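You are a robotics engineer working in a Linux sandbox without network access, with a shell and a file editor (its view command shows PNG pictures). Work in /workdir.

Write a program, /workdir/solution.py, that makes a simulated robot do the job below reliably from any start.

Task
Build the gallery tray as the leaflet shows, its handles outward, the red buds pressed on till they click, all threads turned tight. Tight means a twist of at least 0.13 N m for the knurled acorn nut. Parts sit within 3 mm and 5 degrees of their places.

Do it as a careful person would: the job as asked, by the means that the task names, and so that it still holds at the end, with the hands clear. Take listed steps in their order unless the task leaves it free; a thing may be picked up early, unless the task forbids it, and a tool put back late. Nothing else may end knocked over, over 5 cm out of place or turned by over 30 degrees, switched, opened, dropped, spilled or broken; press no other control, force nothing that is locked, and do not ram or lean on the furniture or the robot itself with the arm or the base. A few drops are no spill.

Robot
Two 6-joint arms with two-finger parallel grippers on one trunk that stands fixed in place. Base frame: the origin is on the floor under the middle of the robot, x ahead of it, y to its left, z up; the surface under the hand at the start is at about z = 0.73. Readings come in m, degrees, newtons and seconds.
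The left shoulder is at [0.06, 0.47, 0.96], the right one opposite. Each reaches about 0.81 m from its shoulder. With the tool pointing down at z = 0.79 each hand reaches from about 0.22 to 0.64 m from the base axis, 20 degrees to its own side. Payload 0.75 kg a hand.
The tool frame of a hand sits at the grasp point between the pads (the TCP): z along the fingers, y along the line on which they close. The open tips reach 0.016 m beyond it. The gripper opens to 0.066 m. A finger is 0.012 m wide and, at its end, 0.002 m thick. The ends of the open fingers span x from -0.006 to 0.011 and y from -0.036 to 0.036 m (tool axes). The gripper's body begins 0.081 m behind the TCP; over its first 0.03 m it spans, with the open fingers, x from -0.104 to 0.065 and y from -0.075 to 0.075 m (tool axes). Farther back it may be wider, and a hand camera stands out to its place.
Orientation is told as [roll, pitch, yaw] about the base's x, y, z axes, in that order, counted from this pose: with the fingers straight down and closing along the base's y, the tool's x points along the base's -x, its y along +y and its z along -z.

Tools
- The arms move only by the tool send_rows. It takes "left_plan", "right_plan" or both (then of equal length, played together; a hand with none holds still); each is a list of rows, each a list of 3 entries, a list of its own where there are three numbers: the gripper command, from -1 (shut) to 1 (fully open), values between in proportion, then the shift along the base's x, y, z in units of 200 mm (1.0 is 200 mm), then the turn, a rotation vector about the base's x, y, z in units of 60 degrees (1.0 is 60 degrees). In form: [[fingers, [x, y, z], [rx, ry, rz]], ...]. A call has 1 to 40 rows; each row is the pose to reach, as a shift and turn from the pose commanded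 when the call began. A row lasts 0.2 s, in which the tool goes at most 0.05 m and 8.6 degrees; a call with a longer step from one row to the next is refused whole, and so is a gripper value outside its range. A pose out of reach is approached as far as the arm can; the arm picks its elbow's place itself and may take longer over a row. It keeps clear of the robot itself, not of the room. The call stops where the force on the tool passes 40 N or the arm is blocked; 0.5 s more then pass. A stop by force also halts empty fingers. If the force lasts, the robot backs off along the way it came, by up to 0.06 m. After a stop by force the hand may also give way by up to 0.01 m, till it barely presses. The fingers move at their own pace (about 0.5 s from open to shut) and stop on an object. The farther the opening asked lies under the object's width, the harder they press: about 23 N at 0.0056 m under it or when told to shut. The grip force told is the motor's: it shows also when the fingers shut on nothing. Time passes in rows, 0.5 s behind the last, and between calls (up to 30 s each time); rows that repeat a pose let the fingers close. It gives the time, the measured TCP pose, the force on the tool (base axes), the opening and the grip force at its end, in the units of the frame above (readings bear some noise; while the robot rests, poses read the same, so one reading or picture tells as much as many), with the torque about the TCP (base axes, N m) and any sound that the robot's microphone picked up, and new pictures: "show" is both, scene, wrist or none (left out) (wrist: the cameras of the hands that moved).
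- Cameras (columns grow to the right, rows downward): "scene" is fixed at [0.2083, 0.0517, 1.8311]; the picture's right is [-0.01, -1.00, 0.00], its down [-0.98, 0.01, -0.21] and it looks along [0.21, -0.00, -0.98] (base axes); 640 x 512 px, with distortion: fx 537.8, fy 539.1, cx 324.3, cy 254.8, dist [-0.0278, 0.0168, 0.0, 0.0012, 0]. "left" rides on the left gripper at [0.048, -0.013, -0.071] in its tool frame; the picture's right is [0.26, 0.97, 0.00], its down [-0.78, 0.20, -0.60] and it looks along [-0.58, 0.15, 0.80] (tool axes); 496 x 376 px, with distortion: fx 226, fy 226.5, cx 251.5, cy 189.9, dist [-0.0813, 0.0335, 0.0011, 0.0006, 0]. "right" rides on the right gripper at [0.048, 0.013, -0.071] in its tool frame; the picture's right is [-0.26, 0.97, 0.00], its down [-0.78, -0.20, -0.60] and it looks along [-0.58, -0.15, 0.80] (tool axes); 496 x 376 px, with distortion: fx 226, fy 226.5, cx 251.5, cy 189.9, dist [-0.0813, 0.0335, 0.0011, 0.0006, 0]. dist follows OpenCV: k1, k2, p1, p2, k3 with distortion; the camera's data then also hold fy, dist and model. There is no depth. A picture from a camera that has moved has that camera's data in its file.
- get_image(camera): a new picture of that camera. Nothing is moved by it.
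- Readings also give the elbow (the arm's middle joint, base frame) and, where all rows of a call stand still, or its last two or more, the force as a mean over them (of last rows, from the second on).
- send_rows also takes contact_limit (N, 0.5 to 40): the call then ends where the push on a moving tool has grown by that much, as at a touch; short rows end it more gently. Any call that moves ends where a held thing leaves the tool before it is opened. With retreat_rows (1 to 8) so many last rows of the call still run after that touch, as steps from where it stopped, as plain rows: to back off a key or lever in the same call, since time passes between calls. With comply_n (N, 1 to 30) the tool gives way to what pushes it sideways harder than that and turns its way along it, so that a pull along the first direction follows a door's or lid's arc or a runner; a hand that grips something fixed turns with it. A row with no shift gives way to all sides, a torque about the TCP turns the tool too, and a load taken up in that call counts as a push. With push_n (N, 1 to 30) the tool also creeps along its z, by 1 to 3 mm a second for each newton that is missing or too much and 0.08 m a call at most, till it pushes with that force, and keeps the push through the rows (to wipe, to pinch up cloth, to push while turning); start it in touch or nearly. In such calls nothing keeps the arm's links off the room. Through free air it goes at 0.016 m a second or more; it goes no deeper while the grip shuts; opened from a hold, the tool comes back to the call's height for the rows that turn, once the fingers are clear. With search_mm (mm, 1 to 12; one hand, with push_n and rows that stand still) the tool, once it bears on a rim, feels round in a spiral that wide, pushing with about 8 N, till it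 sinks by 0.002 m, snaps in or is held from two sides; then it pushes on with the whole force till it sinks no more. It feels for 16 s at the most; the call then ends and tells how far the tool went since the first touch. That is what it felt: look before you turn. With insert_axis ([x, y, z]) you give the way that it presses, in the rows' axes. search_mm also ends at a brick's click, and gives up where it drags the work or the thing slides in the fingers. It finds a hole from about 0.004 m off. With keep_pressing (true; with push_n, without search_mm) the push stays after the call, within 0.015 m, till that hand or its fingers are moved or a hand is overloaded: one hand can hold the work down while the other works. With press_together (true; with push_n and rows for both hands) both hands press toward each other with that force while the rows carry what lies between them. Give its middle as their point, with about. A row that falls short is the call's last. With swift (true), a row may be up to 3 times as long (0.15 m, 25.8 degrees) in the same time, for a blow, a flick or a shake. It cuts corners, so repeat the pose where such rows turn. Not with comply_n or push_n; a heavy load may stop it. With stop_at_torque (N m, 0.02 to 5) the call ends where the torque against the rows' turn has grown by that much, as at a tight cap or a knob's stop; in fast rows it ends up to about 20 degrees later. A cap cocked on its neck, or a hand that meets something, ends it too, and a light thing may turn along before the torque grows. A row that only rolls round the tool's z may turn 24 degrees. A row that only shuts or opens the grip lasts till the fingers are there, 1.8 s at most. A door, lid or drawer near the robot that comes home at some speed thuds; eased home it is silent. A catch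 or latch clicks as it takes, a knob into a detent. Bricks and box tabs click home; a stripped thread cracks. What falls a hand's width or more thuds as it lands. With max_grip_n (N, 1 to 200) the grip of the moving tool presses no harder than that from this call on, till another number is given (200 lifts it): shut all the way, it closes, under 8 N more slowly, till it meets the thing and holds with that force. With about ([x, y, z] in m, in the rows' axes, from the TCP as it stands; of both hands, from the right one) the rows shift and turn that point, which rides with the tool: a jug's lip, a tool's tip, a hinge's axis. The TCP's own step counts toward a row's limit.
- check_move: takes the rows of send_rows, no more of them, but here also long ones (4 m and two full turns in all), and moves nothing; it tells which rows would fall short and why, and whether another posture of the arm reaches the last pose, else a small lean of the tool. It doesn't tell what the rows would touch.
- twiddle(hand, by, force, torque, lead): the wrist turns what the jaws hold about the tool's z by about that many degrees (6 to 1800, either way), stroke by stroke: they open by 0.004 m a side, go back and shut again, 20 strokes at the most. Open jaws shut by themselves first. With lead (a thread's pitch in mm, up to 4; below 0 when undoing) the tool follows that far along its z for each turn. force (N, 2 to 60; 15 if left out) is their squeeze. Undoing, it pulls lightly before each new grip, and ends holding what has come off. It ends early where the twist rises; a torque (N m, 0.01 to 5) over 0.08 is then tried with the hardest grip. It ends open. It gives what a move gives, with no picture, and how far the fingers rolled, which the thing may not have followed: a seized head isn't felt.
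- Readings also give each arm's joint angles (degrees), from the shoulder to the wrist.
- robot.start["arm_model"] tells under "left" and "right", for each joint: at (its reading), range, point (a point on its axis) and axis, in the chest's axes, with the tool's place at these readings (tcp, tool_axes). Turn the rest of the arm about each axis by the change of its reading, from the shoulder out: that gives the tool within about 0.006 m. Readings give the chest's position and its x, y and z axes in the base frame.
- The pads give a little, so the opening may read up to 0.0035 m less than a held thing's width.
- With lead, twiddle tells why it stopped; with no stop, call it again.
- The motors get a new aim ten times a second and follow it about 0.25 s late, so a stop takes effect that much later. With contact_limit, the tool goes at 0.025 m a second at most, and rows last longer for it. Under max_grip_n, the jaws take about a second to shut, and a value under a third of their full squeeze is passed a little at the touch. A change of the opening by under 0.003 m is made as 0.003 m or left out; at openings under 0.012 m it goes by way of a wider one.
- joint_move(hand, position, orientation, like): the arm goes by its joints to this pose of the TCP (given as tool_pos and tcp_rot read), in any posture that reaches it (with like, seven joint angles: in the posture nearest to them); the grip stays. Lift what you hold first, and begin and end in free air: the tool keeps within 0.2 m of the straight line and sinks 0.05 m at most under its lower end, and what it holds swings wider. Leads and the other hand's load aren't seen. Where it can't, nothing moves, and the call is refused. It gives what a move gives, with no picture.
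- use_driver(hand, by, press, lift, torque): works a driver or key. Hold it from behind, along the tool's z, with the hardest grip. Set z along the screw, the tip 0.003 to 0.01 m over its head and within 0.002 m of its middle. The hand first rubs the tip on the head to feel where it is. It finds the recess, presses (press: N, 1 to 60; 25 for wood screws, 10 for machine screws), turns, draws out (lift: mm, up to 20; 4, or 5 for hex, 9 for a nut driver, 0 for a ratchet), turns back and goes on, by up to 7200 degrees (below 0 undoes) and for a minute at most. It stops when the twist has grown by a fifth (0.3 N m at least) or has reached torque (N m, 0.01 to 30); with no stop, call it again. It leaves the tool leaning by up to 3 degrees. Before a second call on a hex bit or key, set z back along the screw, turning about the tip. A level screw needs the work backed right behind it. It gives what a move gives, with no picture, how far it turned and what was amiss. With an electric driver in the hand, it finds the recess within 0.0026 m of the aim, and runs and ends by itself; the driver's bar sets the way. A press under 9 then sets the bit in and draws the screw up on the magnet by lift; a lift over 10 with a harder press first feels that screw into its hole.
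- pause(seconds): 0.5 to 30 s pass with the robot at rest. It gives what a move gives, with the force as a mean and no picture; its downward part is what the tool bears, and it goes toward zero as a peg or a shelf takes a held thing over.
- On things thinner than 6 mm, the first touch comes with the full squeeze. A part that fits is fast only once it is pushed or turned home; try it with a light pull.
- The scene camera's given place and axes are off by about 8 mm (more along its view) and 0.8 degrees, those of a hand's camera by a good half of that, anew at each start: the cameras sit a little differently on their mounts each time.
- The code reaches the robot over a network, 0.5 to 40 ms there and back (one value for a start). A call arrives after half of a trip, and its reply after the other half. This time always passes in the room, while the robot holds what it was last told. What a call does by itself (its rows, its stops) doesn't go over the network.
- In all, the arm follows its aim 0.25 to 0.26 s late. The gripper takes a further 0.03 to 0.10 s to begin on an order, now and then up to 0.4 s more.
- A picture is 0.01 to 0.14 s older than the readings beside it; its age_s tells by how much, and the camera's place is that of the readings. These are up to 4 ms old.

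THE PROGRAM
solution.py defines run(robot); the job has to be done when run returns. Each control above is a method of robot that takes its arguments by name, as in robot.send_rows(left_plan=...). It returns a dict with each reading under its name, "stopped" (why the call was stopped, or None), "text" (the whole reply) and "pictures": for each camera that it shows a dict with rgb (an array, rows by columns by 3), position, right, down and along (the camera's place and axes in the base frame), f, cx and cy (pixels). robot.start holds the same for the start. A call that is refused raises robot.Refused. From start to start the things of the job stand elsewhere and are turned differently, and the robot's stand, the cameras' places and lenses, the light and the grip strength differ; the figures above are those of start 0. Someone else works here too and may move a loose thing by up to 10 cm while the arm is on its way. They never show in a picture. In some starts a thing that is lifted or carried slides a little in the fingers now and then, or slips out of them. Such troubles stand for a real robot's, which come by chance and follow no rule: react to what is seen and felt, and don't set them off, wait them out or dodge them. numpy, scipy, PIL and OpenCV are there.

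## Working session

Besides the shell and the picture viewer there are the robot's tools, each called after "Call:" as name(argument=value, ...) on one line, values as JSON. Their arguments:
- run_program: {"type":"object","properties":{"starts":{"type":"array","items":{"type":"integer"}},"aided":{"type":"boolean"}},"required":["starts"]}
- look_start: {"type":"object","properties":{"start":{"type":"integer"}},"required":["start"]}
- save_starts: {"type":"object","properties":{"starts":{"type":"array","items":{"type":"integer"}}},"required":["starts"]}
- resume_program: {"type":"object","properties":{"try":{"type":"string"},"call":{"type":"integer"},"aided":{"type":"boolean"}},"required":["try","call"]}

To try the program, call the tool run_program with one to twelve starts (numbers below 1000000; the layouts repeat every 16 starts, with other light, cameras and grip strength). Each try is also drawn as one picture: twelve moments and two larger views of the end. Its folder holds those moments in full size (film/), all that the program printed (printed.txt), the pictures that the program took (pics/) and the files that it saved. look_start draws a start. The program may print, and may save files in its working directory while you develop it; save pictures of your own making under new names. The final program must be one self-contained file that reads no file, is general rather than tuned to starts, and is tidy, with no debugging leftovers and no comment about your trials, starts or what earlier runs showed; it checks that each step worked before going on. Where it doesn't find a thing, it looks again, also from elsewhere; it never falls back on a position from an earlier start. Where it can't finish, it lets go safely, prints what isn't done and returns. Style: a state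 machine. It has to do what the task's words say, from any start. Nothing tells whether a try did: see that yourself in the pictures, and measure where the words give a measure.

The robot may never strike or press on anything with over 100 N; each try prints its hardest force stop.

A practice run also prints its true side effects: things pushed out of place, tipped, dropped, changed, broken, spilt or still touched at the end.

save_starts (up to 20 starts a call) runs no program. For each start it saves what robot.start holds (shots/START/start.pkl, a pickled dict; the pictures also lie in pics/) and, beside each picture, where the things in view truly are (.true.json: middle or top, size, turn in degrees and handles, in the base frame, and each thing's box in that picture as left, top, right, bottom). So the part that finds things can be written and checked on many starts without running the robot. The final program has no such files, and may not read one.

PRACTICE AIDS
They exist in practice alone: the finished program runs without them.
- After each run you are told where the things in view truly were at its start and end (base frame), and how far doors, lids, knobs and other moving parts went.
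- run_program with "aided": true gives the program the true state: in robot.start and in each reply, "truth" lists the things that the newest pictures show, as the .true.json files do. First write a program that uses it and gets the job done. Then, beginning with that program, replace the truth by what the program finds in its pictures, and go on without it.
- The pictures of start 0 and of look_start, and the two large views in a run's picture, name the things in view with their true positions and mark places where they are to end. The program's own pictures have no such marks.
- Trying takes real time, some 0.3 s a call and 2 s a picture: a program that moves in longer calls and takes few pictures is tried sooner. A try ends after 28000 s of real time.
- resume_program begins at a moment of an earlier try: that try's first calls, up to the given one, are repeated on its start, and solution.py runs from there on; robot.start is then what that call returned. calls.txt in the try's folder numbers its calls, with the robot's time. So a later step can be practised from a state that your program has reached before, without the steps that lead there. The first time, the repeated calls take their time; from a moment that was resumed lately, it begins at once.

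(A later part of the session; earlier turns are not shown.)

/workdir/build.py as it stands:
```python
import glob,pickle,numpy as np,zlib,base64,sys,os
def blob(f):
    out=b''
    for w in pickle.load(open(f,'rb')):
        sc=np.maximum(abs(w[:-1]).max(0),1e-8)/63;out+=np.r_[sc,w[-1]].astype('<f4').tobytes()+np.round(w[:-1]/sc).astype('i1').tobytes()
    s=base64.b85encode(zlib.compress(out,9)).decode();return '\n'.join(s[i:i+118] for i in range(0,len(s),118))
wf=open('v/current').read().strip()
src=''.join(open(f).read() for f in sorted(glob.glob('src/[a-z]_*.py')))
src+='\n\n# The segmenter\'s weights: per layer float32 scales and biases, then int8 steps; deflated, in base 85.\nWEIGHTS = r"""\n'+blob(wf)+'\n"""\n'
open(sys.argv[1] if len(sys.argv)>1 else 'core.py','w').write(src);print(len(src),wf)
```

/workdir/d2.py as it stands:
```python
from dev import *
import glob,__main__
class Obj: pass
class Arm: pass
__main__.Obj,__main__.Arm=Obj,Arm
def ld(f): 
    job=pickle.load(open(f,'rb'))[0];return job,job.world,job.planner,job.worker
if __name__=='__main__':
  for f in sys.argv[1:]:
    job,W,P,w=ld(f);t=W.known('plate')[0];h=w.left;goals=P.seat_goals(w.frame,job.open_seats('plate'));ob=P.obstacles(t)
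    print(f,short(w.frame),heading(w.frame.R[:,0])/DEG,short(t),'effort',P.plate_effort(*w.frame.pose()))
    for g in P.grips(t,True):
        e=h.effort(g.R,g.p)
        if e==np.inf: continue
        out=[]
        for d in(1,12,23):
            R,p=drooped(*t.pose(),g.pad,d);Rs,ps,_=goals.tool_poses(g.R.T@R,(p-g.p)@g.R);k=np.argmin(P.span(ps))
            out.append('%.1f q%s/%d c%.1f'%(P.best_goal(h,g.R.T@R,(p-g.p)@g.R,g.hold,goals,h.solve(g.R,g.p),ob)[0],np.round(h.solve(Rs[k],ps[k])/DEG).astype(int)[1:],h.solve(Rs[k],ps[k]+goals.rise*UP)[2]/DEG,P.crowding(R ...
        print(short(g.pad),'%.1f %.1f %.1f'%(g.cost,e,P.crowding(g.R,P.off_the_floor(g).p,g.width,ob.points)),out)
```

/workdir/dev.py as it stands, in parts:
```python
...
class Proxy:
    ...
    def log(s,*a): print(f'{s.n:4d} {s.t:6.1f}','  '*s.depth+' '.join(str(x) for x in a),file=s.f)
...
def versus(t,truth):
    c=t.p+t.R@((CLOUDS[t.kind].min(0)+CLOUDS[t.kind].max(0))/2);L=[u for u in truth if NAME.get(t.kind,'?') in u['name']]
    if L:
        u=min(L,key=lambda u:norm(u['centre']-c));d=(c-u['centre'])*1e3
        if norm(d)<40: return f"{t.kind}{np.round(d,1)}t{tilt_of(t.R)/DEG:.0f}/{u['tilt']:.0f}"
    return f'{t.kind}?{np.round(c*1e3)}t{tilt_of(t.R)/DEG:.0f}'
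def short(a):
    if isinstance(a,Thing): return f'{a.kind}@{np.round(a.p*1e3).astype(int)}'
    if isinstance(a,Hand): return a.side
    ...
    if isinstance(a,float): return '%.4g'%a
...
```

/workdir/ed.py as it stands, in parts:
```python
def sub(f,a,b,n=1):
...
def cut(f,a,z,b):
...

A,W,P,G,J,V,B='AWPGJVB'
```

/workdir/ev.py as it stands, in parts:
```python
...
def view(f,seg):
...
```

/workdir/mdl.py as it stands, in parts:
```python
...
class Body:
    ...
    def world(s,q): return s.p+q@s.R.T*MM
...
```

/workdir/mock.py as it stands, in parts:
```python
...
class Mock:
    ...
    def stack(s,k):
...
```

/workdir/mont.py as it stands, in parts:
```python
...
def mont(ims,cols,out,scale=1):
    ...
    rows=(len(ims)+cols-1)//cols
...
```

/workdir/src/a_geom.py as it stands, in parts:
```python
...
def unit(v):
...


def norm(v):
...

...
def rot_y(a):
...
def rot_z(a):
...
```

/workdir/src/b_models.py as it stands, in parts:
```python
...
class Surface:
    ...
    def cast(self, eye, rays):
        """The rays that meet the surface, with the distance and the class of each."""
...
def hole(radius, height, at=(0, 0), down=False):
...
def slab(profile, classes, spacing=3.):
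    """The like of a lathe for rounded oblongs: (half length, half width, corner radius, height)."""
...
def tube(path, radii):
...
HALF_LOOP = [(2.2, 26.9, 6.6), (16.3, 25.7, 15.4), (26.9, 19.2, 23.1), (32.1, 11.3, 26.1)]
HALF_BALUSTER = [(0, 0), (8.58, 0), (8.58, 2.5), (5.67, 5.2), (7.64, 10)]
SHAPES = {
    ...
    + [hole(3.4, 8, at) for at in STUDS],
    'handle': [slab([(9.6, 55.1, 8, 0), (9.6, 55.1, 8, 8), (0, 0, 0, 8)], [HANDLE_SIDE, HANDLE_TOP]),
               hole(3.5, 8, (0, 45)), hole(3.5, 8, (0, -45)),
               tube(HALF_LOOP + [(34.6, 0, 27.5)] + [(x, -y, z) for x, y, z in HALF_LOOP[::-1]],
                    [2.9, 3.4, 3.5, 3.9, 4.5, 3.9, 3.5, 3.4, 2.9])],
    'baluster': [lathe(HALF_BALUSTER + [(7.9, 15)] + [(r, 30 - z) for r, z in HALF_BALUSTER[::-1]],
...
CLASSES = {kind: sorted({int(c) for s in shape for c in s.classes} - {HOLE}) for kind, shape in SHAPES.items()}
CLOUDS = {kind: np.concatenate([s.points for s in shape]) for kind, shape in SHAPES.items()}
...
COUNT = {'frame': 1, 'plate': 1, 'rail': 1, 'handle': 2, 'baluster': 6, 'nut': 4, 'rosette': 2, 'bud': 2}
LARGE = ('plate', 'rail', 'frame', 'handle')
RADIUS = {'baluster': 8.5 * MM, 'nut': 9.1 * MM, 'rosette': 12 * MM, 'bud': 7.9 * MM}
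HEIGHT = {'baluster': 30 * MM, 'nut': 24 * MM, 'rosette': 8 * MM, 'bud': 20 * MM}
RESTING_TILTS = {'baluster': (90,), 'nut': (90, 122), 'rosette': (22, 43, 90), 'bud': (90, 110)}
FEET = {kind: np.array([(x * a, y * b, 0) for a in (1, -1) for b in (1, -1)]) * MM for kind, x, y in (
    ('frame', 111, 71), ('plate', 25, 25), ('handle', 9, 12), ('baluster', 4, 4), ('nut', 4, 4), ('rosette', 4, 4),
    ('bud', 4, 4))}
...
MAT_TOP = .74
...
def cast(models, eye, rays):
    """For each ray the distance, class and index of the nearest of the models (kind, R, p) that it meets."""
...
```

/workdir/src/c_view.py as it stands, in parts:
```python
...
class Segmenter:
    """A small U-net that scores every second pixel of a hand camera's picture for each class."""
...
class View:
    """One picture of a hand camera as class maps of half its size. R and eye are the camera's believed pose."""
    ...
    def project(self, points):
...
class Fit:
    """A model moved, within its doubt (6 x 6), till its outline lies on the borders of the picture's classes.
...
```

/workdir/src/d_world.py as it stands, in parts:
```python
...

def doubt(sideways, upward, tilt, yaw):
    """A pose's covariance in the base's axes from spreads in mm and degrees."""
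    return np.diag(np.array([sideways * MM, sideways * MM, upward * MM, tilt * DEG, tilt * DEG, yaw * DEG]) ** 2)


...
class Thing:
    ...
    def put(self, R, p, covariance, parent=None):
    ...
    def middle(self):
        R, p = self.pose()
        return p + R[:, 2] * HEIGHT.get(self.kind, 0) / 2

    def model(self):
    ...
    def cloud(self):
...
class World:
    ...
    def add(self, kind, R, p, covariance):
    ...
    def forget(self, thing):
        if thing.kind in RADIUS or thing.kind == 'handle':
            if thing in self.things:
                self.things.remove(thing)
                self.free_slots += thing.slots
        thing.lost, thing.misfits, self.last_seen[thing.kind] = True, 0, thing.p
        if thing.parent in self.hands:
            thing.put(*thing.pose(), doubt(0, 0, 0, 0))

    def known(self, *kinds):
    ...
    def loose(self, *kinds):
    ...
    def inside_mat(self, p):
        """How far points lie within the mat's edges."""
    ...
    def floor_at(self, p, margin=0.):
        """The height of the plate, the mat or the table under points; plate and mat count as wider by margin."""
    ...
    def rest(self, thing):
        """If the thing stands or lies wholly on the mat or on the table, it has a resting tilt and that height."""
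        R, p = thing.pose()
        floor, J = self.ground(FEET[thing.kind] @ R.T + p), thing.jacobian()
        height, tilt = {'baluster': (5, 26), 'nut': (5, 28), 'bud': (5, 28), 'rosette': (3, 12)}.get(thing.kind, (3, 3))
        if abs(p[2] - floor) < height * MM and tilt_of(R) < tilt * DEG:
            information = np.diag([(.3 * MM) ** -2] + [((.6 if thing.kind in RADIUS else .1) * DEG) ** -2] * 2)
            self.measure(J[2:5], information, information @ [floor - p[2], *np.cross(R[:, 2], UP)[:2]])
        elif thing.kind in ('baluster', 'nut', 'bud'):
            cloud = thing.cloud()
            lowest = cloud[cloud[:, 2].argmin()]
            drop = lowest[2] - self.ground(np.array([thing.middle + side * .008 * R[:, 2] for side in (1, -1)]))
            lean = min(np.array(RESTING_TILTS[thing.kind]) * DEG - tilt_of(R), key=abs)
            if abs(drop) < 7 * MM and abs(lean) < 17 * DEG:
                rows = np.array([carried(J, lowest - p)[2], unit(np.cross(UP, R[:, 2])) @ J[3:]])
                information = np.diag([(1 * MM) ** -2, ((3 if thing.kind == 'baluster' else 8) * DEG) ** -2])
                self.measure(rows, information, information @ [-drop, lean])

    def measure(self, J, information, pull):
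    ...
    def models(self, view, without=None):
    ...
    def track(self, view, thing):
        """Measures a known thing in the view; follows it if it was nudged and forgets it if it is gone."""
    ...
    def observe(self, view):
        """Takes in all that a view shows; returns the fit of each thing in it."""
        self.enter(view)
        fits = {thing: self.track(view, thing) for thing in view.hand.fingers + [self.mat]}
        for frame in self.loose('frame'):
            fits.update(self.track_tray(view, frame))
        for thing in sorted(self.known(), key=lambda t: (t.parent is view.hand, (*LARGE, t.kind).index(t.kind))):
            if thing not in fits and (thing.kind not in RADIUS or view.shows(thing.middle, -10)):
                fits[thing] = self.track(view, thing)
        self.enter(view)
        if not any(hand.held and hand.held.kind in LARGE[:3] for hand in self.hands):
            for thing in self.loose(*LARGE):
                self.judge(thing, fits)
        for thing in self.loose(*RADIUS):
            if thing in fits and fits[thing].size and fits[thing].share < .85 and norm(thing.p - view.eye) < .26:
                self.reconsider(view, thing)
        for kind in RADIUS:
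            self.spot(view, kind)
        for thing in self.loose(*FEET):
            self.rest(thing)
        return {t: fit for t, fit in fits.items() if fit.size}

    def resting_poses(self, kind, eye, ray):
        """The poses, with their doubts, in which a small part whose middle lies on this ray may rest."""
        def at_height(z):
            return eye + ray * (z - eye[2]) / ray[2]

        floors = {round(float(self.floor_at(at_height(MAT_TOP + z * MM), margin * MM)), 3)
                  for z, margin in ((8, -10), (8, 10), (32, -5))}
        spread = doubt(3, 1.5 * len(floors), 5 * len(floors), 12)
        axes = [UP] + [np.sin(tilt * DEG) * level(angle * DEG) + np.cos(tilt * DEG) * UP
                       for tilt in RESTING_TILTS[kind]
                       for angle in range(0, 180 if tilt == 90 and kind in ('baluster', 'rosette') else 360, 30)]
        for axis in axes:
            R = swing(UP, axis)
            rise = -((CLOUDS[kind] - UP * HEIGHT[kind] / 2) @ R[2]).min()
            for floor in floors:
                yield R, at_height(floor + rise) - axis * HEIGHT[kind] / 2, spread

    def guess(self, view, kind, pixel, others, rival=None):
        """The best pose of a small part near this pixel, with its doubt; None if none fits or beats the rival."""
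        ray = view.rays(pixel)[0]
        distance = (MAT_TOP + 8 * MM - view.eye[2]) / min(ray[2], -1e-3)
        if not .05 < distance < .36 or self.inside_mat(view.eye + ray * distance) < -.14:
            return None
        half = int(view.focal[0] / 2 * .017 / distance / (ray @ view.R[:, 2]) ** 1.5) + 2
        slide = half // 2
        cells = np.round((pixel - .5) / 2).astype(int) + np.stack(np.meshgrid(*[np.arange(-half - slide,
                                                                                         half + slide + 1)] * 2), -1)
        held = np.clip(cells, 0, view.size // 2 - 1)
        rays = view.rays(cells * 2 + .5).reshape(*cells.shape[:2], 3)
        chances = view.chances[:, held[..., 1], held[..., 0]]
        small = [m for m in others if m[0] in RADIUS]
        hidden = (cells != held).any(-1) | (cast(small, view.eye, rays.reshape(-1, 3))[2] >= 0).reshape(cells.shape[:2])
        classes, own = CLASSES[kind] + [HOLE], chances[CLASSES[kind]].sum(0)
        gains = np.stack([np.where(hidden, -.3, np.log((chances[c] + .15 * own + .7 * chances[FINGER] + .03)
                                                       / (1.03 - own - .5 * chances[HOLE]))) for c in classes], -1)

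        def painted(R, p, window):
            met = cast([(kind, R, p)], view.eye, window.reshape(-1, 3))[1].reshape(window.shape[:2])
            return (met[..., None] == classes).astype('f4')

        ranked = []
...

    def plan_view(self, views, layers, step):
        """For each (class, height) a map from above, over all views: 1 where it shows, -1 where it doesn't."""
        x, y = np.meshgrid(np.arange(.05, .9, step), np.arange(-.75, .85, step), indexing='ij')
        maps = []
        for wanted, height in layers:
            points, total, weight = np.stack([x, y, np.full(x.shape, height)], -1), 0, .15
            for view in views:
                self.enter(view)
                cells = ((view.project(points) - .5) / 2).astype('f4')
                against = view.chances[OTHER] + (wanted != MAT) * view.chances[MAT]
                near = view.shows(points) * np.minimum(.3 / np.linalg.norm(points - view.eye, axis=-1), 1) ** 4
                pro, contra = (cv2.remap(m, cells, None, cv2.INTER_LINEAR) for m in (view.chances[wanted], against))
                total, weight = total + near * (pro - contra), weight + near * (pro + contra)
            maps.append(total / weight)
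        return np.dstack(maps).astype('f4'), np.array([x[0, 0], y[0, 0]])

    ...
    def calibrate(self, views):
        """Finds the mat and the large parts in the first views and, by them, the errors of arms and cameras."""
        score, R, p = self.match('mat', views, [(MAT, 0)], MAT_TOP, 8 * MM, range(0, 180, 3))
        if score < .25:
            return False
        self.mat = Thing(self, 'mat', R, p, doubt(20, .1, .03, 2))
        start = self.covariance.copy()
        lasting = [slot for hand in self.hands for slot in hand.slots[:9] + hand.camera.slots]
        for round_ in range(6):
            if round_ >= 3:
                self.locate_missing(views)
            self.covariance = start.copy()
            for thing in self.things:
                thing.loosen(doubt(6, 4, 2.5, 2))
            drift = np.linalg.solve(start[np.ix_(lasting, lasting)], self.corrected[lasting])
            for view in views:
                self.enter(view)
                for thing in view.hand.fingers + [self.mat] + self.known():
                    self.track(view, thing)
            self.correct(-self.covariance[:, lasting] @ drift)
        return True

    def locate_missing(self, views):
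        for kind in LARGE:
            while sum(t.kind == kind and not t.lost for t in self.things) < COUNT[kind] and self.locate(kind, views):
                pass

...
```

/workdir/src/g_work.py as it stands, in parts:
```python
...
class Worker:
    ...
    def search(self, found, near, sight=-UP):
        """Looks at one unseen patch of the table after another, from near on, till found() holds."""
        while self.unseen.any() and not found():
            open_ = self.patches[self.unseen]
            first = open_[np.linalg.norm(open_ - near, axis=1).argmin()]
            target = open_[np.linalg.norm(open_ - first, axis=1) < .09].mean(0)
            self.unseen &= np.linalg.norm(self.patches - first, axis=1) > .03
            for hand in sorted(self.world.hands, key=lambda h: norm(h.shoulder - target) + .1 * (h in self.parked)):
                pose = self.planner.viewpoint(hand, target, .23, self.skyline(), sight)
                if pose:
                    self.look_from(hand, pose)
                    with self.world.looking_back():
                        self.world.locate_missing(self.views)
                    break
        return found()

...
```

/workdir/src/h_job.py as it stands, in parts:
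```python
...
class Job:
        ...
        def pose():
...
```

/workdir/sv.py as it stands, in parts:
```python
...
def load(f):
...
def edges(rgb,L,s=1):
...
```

```bash
cd /workdir; cp -r src src_038; cat > e1.py <<'E'
from ed import *
sub(B,"""    'handle': [slab([(9.6, 55.1, 8, 0), (9.6, 55.1, 8, 8), (0, 0, 0, 8)], [HANDLE_SIDE, HANDLE_TOP]),
               hole(3.5, 8, (0, 45)), hole(3.5, 8, (0, -45)),
               tube(HALF_LOOP + [(34.6, 0, 27.5)] + [(x, -y, z) for x, y, z in HALF_LOOP[::-1]],
                    [2.9, 3.4, 3.5, 3.9, 4.5, 3.9, 3.5, 3.4, 2.9])],""",
"""    'handle': [slab([(0, 0, 0, 0), (9.6, 55.1, 8, 0), (9.6, 55.1, 8, 8), (0, 0, 0, 8)],
                    [HANDLE_TOP, HANDLE_SIDE, HANDLE_TOP]),
               tube(HALF_LOOP + [LOOP_APEX] + [(x, -y, z) for x, y, z in HALF_LOOP[::-1]],
                    [2.9, 3.4, 3.5, 3.9, 4.5, 3.9, 3.5, 3.4, 2.9])]
    + [hole(3.5, z, (0, y), down=not z) for y in (45, -45) for z in (0, 8)],""")
sub(B,"HALF_BALUSTER = [","LOOP_APEX = (34.6, 0, 27.5)\nHALF_BALUSTER = [")
sub(B,"""'bud': (90, 110)}""","""'bud': (90, 125, 180)}
# A handle rests on its bar, leans on its loop, lies on either edge of its bar or lies upside down.
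RESTING_ROLLS = (0, 41, 90, -90, -151)
MIDDLE = {'handle': np.array([8, 0, 10]) * MM, **{kind: UP * height / 2 for kind, height in HEIGHT.items()}}""")
sub(W,"""        return p + R[:, 2] * HEIGHT.get(self.kind, 0) / 2""","""        return p + R @ MIDDLE[self.kind] if self.kind in MIDDLE else p""")
sub(W,"""        if thing.kind in RADIUS or thing.kind == 'handle':
            if thing in self.things:
                self.things.remove(thing)
                self.free_slots += thing.slots
""","""        if thing.kind in MIDDLE and thing in self.things:
            self.things.remove(thing)
            self.free_slots += thing.slots
""")
cut(W,"""        height, tilt = {'baluster': (5, 26)""","""        elif thing.kind in ('baluster', 'nut', 'bud'):""",
"""        height, tilt = SETTLING[thing.kind]
        up = max((rot_y(roll * DEG)[2] for roll in (RESTING_ROLLS if thing.kind == 'handle' else [0])), key=R[2].dot)
        drop = p[2] + (CLOUDS[thing.kind] @ up).min() - floor
        if abs(drop) < height * MM and R[2] @ up > np.cos(tilt * DEG):
            information = np.diag([(.3 * MM) ** -2] + [((.6 if thing.kind in MIDDLE else .1) * DEG) ** -2] * 2)
            self.measure(J[2:5], information, information @ [-drop, *np.cross(R @ up, UP)[:2]])
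""")
sub(W,"""def doubt(sideways""","""# How near in height (mm) and tilt (degrees) a thing must seem to resting to be taken as doing so.
SETTLING = {'frame': (3, 3), 'plate': (3, 3), 'handle': (3, 6), 'baluster': (5, 26), 'nut': (5, 28), 'bud': (5, 28),
            'rosette': (3, 12)}


def doubt(sideways""")
cut(W,"""        for thing in self.loose(*RADIUS):
            if thing in fits and""","""        for thing in self.loose(*FEET):""",
"""        for thing in self.loose(*MIDDLE):
            distance, good = norm(thing.p - view.eye), .7 if thing.kind == 'handle' else .85
            unsure = thing in fits and fits[thing].size and (fits[thing].share < good or thing.kind == 'bud')
            if unsure and distance < .26:
                fits[thing] = self.reconsider(view, thing) or fits[thing]
        for kind in MIDDLE:
            if kind in RADIUS or len(self.known(kind)) < COUNT[kind]:
                self.spot(view, kind)
""")
cut(W,"    def resting_poses(","    def plan_view(",'''    def resting_poses(self, kind, eye, ray):
        """The poses, with their doubts, in which a part whose middle lies on this ray may rest."""
        def at_height(z):
            return eye + ray * (z - eye[2]) / ray[2]

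        floors = {round(float(self.floor_at(at_height(MAT_TOP + z * MM), margin * MM)), 3)
                  for z, margin in ((8, -10), (8, 10), (32, -5))}
        spread = doubt(3, 1.5 * len(floors), 5 * len(floors), 12)
        if kind == 'handle':
            turns = [rot_z(yaw * DEG) @ rot_y(roll * DEG) for roll in RESTING_ROLLS for yaw in range(0, 360, 15)]
            heights = [t.cloud()[:, 2].max() for t in self.known(*LARGE[:3])
                       if np.linalg.norm(t.cloud() - at_height(t.p[2] + .015), axis=1).min() < .06]
            floors |= {round(z, 2) for top in heights for z in (top, top - .025) if z > MAT_TOP + .005}
            spread = doubt(5, 8, 12, 8) if heights else doubt(4, 3, 6, 8)
        else:
            spans = {180: 1, 90: 180 if kind in ('baluster', 'rosette') else 360}
            turns = [np.eye(3)] + [rot_z(yaw * DEG) @ rot_y(tilt * DEG) for tilt in RESTING_TILTS[kind]
                                   for yaw in range(0, spans.get(tilt, 360), 30)]
        for R in turns:
            rise = -((CLOUDS[kind] - MIDDLE[kind]) @ R[2]).min()
            for floor in floors:
                yield R, at_height(floor + rise) - R @ MIDDLE[kind], spread

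    def guess(self, view, kind, pixel, others, rival=None):
        """The best pose of a part near this pixel, with its doubt; None if none fits or beats the rival."""
        ray, small = view.rays(pixel)[0], kind in RADIUS
        distance = (MAT_TOP + 8 * MM - view.eye[2]) / min(ray[2], -1e-3)
        if not .05 < distance < .36 or self.inside_mat(view.eye + ray * distance) < -.14:
            return None
        half = int(view.focal[0] / 2 * (.017 if small else .066) / distance / (ray @ view.R[:, 2]) ** 1.5) + 2
        stride = 1 + half // 28
        half //= stride
        slide = half // 2
        steps = stride * np.arange(-half - slide, half + slide + 1)
        cells = np.round((pixel - .5) / 2).astype(int) + np.stack(np.meshgrid(steps, steps), -1)
        held = np.clip(cells, 0, view.size // 2 - 1)
        rays = view.rays(cells * 2 + .5).reshape(*cells.shape[:2], 3)
        chances = view.chances[:, held[..., 1], held[..., 0]]
        met = cast([m for m in others if m[0] in MIDDLE], view.eye, rays.reshape(-1, 3))[2]
        hidden = (cells != held).any(-1) | (met >= 0).reshape(cells.shape[:2])
        classes, own = CLASSES[kind] + [HOLE], chances[CLASSES[kind]].sum(0)
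        gains = np.stack([np.where(hidden, -.3, np.log((chances[c] + .15 * own + .7 * chances[FINGER] + .03)
                                                       / (1.03 - own - .5 * chances[HOLE]))) for c in classes], -1)

        def painted(R, p, window):
            shown = cast([(kind, R, p)], view.eye, window.reshape(-1, 3))[1].reshape(window.shape[:2])
            return (shown[..., None] == classes).astype('f4')

        ranked = []
        for R, p, spread in self.resting_poses(kind, view.eye, ray):
            scores = cv2.matchTemplate(gains.astype('f4'), painted(R, p, rays[slide:-slide, slide:-slide]),
                                       cv2.TM_CCORR)
            row, column = np.unravel_index(scores.argmax(), scores.shape)
            before, after = rays[half + slide, half + slide], rays[half + row, half + column]
            drop = p[2] + R[2] @ MIDDLE[kind] - view.eye[2]
            ranked.append((scores.max(), R, p + drop * (after / after[2] - before / before[2]), spread))
        ranked.sort(key=lambda entry: -entry[0])
        best, result = (painted(*rival, rays) * gains).sum() * 1.04 if rival else 0, None
        for _, R, p, spread in ranked[:3 if small else 8]:
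            fit = Fit(view, (kind, R, p), spread, others)
            score = (painted(fit.R, fit.p, rays) * gains).sum() - fit.strain * 2
            way = fit.p + fit.R @ MIDDLE[kind] - view.eye
            covered = cast([m for m in others if m[0] in LARGE], view.eye, unit(way)[None])[0][0] < norm(way) - .01
            clear = fit.size > 9 and not covered if small else fit.size > 60
            if fit.share > (.6 if small else .55) and clear and score > max(best, 0):
                best, result = score, (fit.R, fit.p, spread)
        return result

    def reconsider(self, view, thing):
        """Gives a thing another posture if that explains the view better; returns its fit then."""
        better = self.guess(view, thing.kind, view.project(thing.middle), self.models(view, thing), thing.pose())
        if better:
            thing.put(*better)
            return self.track(view, thing)
        return None

    def spot(self, view, kind):
        """Adds the parts of this kind that the view shows and no known thing explains."""
        mask = np.isin(view.labels, CLASSES[kind])
        mask |= (view.labels == HOLE) & (cv2.dilate(mask.astype('u1'), np.ones((7, 7))) > 0)
        for _ in range(8 if kind in RADIUS else 2):
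            rows, columns = np.nonzero(mask)
            if len(rows) < 20:
                return
            explaining = [t.model() for t in self.known(*MIDDLE)]
            mask[rows, columns] = cast(explaining, view.eye, view.rays(np.c_[columns, rows] * 2 + .5))[2] < 0
            depth = cv2.GaussianBlur(cv2.distanceTransform(np.pad(mask, 1).astype('u1'), cv2.DIST_L2, 3), (0, 0), 1.5)
            if depth.max() < 1.6:
                return
            row, column = np.array(np.unravel_index(depth.argmax(), depth.shape)) - 1
            rows, columns = np.mgrid[:mask.shape[0], :mask.shape[1]]
            blob = np.hypot(rows - row, columns - column) <= (1.5 if kind in RADIUS else 11) * depth.max() + 1
            if kind == 'handle':
                row, column = rows[blob & mask].mean(), columns[blob & mask].mean()
            large_enough = kind in RADIUS or (blob & mask).sum() > 120
            found = large_enough and self.guess(view, kind, np.array([column, row]) * 2 + .5, self.models(view))
            if found and len(self.free_slots) > 30:
                for old in self.loose(*RADIUS):
                    if norm(old.middle - found[1] - found[0] @ MIDDLE[kind]) < 12 * MM:
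                        self.forget(old)
                self.track(view, self.add(kind, *found))
            mask &= ~blob

''')
sub(W,"""                self.locate_missing(views)
""","""                self.locate_missing(views, LARGE)
""")
sub(W,"""    def locate_missing(self, views):
        for kind in LARGE:""","""    def locate_missing(self, views, kinds):
        for kind in kinds:""")
sub(G,"self.world.locate_missing(self.views)","self.world.locate_missing(self.views, LARGE[:3])")
E
python e1.py; python build.py; cat > th.py <<'E'
"""th.py run:n ... : handle spotting on single snapshots"""
from dev import *
import sv,mont,glob,types
from d2 import ld
seg=Segmenter();ims=[]
for a in sys.argv[1:]:
    r,n=a.split(':');n=int(n);ck=max(f for f in glob.glob(f'runs/{r}/ck/0*.pkl') if int(f[-8:-4])<=n);job,W,P,w=ld(ck)
    s=sv.load(f'runs/{r}/snap/{n:04d}.pkl');d=s.d;h=w.left if d['side']=='left' else w.right
    v=View(h,dict(f=d['focal'][0],fy=d['focal'][1],cx=d['centre'][0],cy=d['centre'][1],dist=d['lens'],rgb=s.rgb),seg(s.rgb));v.joints,v.opening=d['joints'],d['opening'];h.errors[:]=d['errors'];h.camera.own_R,h.camera.own_p=d['he']
    for t in W.loose('handle'): W.forget(t)
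    t0=time.time();fits=W.observe(v);dt=time.time()-t0
    print(a,'%.1fs'%dt,[(short(t),'roll %.0f pitch %.0f'%(np.arctan2(-t.R[2,0],t.R[2,2])/DEG,np.arcsin(t.R[2,1])/DEG),versus(t,d['truth']),'%.2f'%W.track(v,t).share) for t in W.loose('handle')],[(np.round(np.array(u['centre'])*1e3),u['tilt']) for u in d['truth'] if 'handle' in u['name']])
    L=cast([t.model() for t in W.known('handle')],v.eye,s.all@v.R.T)[1].reshape(376,496).astype('u1');im=sv.edges(s.rgb,L)[...,::-1].copy();cv2.putText(im,a,(3,14),0,.5,(255,255,255));ims.append(im[:260])
mont.mont(ims,4,'v/m.png')
E
rm -f v/m.png; python th.py 038_start45:{409,411,413,417,421,430,432} 038_start53:{487,491,500,530,532}
```

```text
442687 v/w8.pkl
038_start45:409 1.1s [('handle@[394 544 741]', 'roll 33 pitch 5', 'handle[-0.6 -0.6 -3.1]t33/40', '0.75')] [(array([538., 559., 819.]), 0), (array([405., 563., 749.]), 40)]
038_start45:411 1.5s [('handle@[396 543 744]', 'roll 34 pitch 3', 'handle[ 1.4 -1.5 -0.6]t35/40', '0.69')] [(array([538., 559., 819.]), 0), (array([405., 563., 749.]), 40)]
038_start45:413 1.7s [('handle@[397 547 738]', 'roll -6 pitch 8', 'handle[ 0.1 -6.   6.4]t10/40', '0.71')] [(array([538., 559., 819.]), 0), (array([405., 563., 749.]), 40)]
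038_start45:417 2.0s [('handle@[396 543 746]', 'roll 39 pitch 1', 'handle[ 1.8 -1.1  0.2]t39/40', '0.62')] [(array([538., 559., 819.]), 0), (array([405., 563., 749.]), 40)]
038_start45:421 1.9s [('handle@[396 544 743]', 'roll 31 pitch 4', 'handle[ 1.3 -1.4 -0.1]t32/40', '0.61')] [(array([538., 559., 819.]), 0), (array([405., 563., 749.]), 40)]
038_start45:430 1.6s [('handle@[540 319 793]', 'roll -21 pitch 4', 'handle[ 0.6  4.5 -0.1]t22/93', '0.54')] [(array([539., 559., 819.]), 0), (array([538., 307., 813.]), 93)]
038_start45:432 1.3s [('handle@[539 341 800]', 'roll 47 pitch -1', 'handle[  0.7  12.3 -13.3]t47/93', '0.52')] [(array([539., 559., 819.]), 0), (array([538., 307., 813.]), 93)]
038_start53:487 0.6s [('handle@[390  15 743]', 'roll 37 pitch 2', 'handle[-1.4  1.8 -2.3]t37/40', '0.86')] [(array([412.,  19., 749.]), 40), (array([506., 493., 819.]), 0)]
038_start53:491 0.8s [('handle@[390  14 746]', 'roll 40 pitch -1', 'handle[-1.1  0.7 -0.6]t40/40', '0.74')] [(array([412.,  19., 749.]), 40), (array([506., 493., 819.]), 0)]
038_start53:500 0.6s [('handle@[392  14 739]', 'roll 17 pitch -5', 'handle[-2.3  1.2  1.4]t17/40', '0.87')] [(array([412.,  19., 749.]), 40), (array([506., 493., 819.]), 0)]
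038_start53:530 3.3s [] [(array([496., 242., 813.]), 91), (array([506., 493., 819.]), 0)]
038_start53:532 0.1s [] [(array([496., 242., 813.]), 91), (array([506., 493., 819.]), 0)]
```

View /workdir/v/m.png

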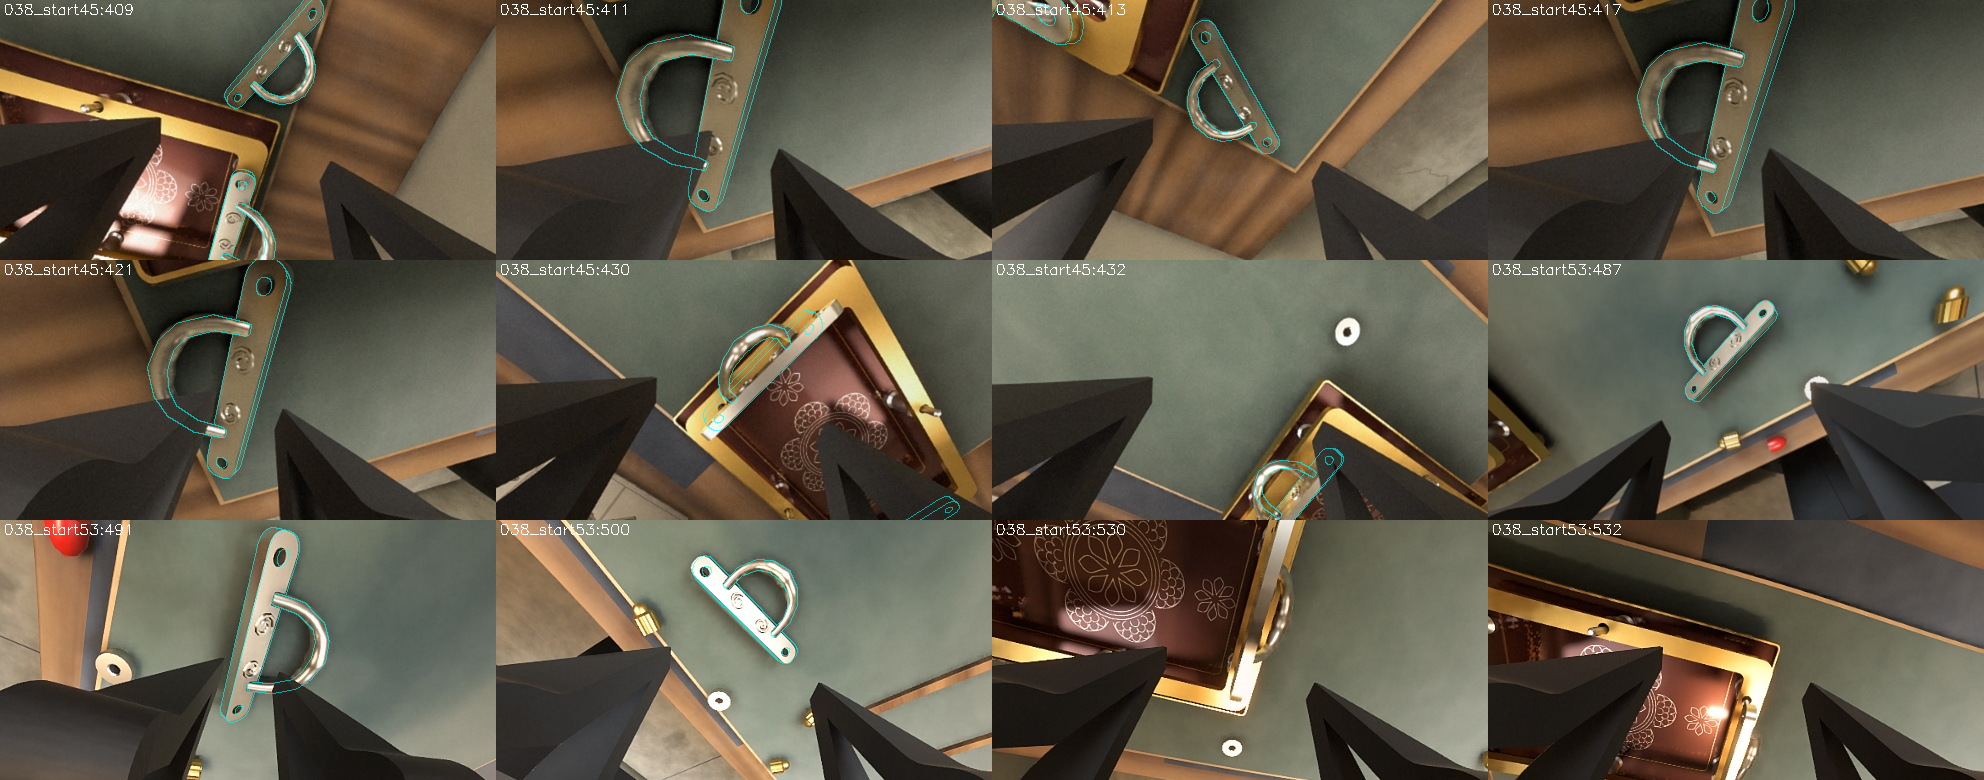

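```bash
cd /workdir; cat > e2.py <<'E'
from ed import *
sub(W,"""            spread = doubt(5, 8, 12, 8) if heights else doubt(4, 3, 6, 8)
""","""            spread = doubt(5, 8, 12, 8) if heights else doubt(4, 2, 1.2, 8)
""")
sub(W,"""        for R in turns:
            rise = -((CLOUDS[kind] - MIDDLE[kind]) @ R[2]).min()
            for floor in floors:
                yield R, at_height(floor + rise) - R @ MIDDLE[kind], spread
""","""        for R, floor in product(turns, floors):
            rise = -((CLOUDS[kind] - MIDDLE[kind]) @ R[2]).min()
            yield R, at_height(floor + rise) - R @ MIDDLE[kind], spread
""")
sub(W,"""            spread = doubt(5, 8, 12, 8) if heights else doubt(4, 2, 1.2, 8)
""","""            spread = doubt(5, 8, 10, 8) if len(floors) > 2 else doubt(4, 2, 1.2 * len(floors) ** 2, 8)
""")
sub(W,"""                       if np.linalg.norm(t.cloud() - at_height(t.p[2] + .015), axis=1).min() < .06]""",
"""                       if np.linalg.norm(t.cloud() - at_height(t.p[2] + .015), axis=1).min() < .045]""")
cut(W,"""            distance, good = norm(thing.p""","""                fits[thing] = self.reconsider""","""            fit, distance = fits.get(thing), norm(thing.p - view.eye)
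            deceptive = thing.kind == 'bud' or thing.kind == 'handle' and distance < .17
            if fit and fit.size and distance < .26 and (fit.share < (.85 if thing.kind in RADIUS else .6) or deceptive):
""")
sub(W,"fits[thing] = self.reconsider(view, thing) or fits[thing]","fits[thing] = self.reconsider(view, thing) or fit")
sub(W,"""        classes, own = CLASSES[kind] + [HOLE], chances[CLASSES[kind]].sum(0)
""","""        classes, own = CLASSES[kind] + [HOLE], chances[CLASSES[kind]].sum(0)
        chances[[HANDLE_TOP, HANDLE_SIDE]] += .6 * chances[[HANDLE_SIDE, HANDLE_TOP]]
""")
E
python e2.py; python build.py; python th.py 038_start45:{409,411,413,417,419,421,430,432} 038_start53:{487,491,500,530} | cut -c1-125; grep -h -A2 "grasp \[handle" runs/03[5-8]_start*/trace.txt | head -0; for r in runs/03[78]_start*; do grep -A3 "grasp \[handle" $r/trace.txt | grep " look " | awk -v r=$(basename $r) '{print r":"$1}'; done | tr '\n' ' '
```

```text
442817 v/w8.pkl
038_start45:409 0.4s [('handle@[394 544 746]', 'roll 39 pitch 0', 'handle[-0.5 -0.7  0.2]t39/40', '0.75')] [(array([538., 559
038_start45:411 1.5s [('handle@[396 543 744]', 'roll 34 pitch 3', 'handle[ 1.4 -1.5 -0.6]t35/40', '0.70')] [(array([538., 559
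038_start45:413 1.1s [('handle@[395 543 746]', 'roll 40 pitch 0', 'handle[ 0.7 -0.8  0.2]t40/40', '0.73')] [(array([538., 559
038_start45:417 1.5s [('handle@[396 543 746]', 'roll 39 pitch 1', 'handle[ 1.8 -1.   0.3]t39/40', '0.63')] [(array([538., 559
038_start45:419 0.8s [('handle@[396 546 743]', 'roll 9 pitch 2', 'handle[-0.1 -3.   7. ]t9/40', '0.75')] [(array([538., 559.,
038_start45:421 1.7s [('handle@[396 544 743]', 'roll 31 pitch 4', 'handle[ 1.3 -1.3 -0.1]t32/40', '0.61')] [(array([538., 559
038_start45:430 1.5s [('handle@[539 329 803]', 'roll -96 pitch -1', 'handle[0.3 4.2 3.2]t96/93', '0.47')] [(array([539., 559.
038_start45:432 1.3s [('handle@[539 341 797]', 'roll 44 pitch 2', 'handle[  0.8  12.4 -14.3]t44/93', '0.54')] [(array([539., 
038_start53:487 0.5s [('handle@[390  15 746]', 'roll 40 pitch 0', 'handle[-1.5  1.9 -0.1]t40/40', '0.89')] [(array([412.,  19
038_start53:491 0.6s [('handle@[390  14 746]', 'roll 40 pitch -1', 'handle[-1.1  0.7 -0.6]t40/40', '0.74')] [(array([412.,  1
038_start53:500 0.5s [('handle@[390  14 741]', 'roll 33 pitch -3', 'handle[-1.7  0.5 -2.2]t33/40', '0.79')] [(array([412.,  1
038_start53:530 3.2s [] [(array([496., 242., 813.]), 91), (array([506., 493., 819.]), 0)]
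038_start43:30 038_start43:333 038_start43:361 038_start43:376 038_start43:387 038_start45:352 038_start45:364 038_start45:381 038_start45:411 038_start46:325 038_start46:350 038_start46:370 038_start47:30 038_start47:317 038_start47:400 038_start47:424 038_start47:442 038_start51:46 038_start51:59 038_start51:72 038_start51:510 038_start51:527 038_start51:537 038_start51:550 038_start53:448 038_start53:476 038_start53:491 038_start53:506 038_start53:520 
```

```bash
cd /workdir; python th.py 038_start43:{30,333,361,376,387} 038_start45:{352,364,381} 038_start46:{325,350,370} 038_start47:{30,317,400,424,442} 038_start51:{46,59,72,510,527,537,550} 038_start53:{448,476} | sed 's/\[(array.*//; s/handle@\[[^]]*\]//g; s/038_start//' | cut -c1-135
```

```text
43:30 0.4s [('', 'roll -2 pitch -0', 'handle[-0.3 -1.9  0.3]t2/0', '0.81')] 
43:333 0.5s [('', 'roll -2 pitch -0', 'handle[ 0.6 -1.2  0.1]t2/0', '0.79')] 
43:361 0.6s [('', 'roll -3 pitch 0', 'handle[-1.6 -0.3  0.3]t3/0', '0.75')] 
43:376 0.5s [('', 'roll -0 pitch 0', 'handle[-1.2 -1.2 -0.2]t0/0', '0.87')] 
43:387 0.5s [('', 'roll 0 pitch 0', 'handle[-1.4 -1.1  0. ]t0/0', '0.86')] 
45:352 0.5s [('', 'roll -2 pitch -0', 'handle[-0.2  0.2  0.4]t2/0', '0.90')] 
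45:364 0.4s [('', 'roll -1 pitch 0', 'handle[-0.3  1.7 -0.9]t1/0', '0.84')] 
45:381 0.5s [('', 'roll -1 pitch -0', 'handle[-1.   0.5 -0.1]t1/0', '0.88')] 
46:325 0.6s [('', 'roll -2 pitch -0', 'handle[ 1.1 -0.  -0.3]t2/0', '0.82')] 
46:350 0.7s [('', 'roll -2 pitch -1', 'handle[ 0.3  0.1 -0.1]t2/0', '0.67')] 
46:370 0.5s [('', 'roll -3 pitch -1', 'handle[-0.1  0.3  0.6]t3/0', '0.90')] 
47:30 0.4s [('', 'roll -2 pitch 0', 'handle[-0.4  0.9  0.3]t2/0', '0.73')] 
47:317 0.5s [('', 'roll -2 pitch 0', 'handle[-0.   0.4 -0.2]t2/0', '0.79')] 
47:400 0.5s [('', 'roll -1 pitch -0', 'handle[ 0.3  1.1 -0.1]t1/0', '0.79')] 
47:424 0.4s [('', 'roll -2 pitch -0', 'handle[-1.1  1.4  0.5]t2/0', '0.85')] 
47:442 0.6s [('', 'roll -2 pitch -0', 'handle[-1.2  1.1  0.1]t2/0', '0.83')] 
51:46 0.5s [('', 'roll -1 pitch -0', 'handle[ 1.4  1.6 -0.3]t1/0', '0.81')] 
51:59 0.7s [('', 'roll -1 pitch -0', 'handle[ 1.6  2.1 -0. ]t1/0', '0.84')] 
51:72 0.5s [('', 'roll -1 pitch 0', 'handle[ 1.7  2.2 -0.1]t1/0', '0.79')] 
51:510 0.4s [('', 'roll -2 pitch 0', 'handle[-1.2  2.3  0. ]t2/0', '0.74')] 
51:527 0.6s [('', 'roll -1 pitch 0', 'handle[-0.2  1.2 -0. ]t1/0', '0.88')] 
51:537 0.8s [('', 'roll -1 pitch 1', 'handle[ 1.   0.8 -0.4]t1/0', '0.76')] 
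51:550 0.6s [('', 'roll -2 pitch 0', 'handle[-0.   0.5  0.3]t2/0', '0.74')] 
53:448 0.6s [('', 'roll -4 pitch -0', 'handle[ 0.  -0.4 -1. ]t4/0', '0.82')] 
53:476 0.4s [('', 'roll -0 pitch 0', 'handle[-0.7  1.2 -0.1]t0/0', '0.81')] 
```

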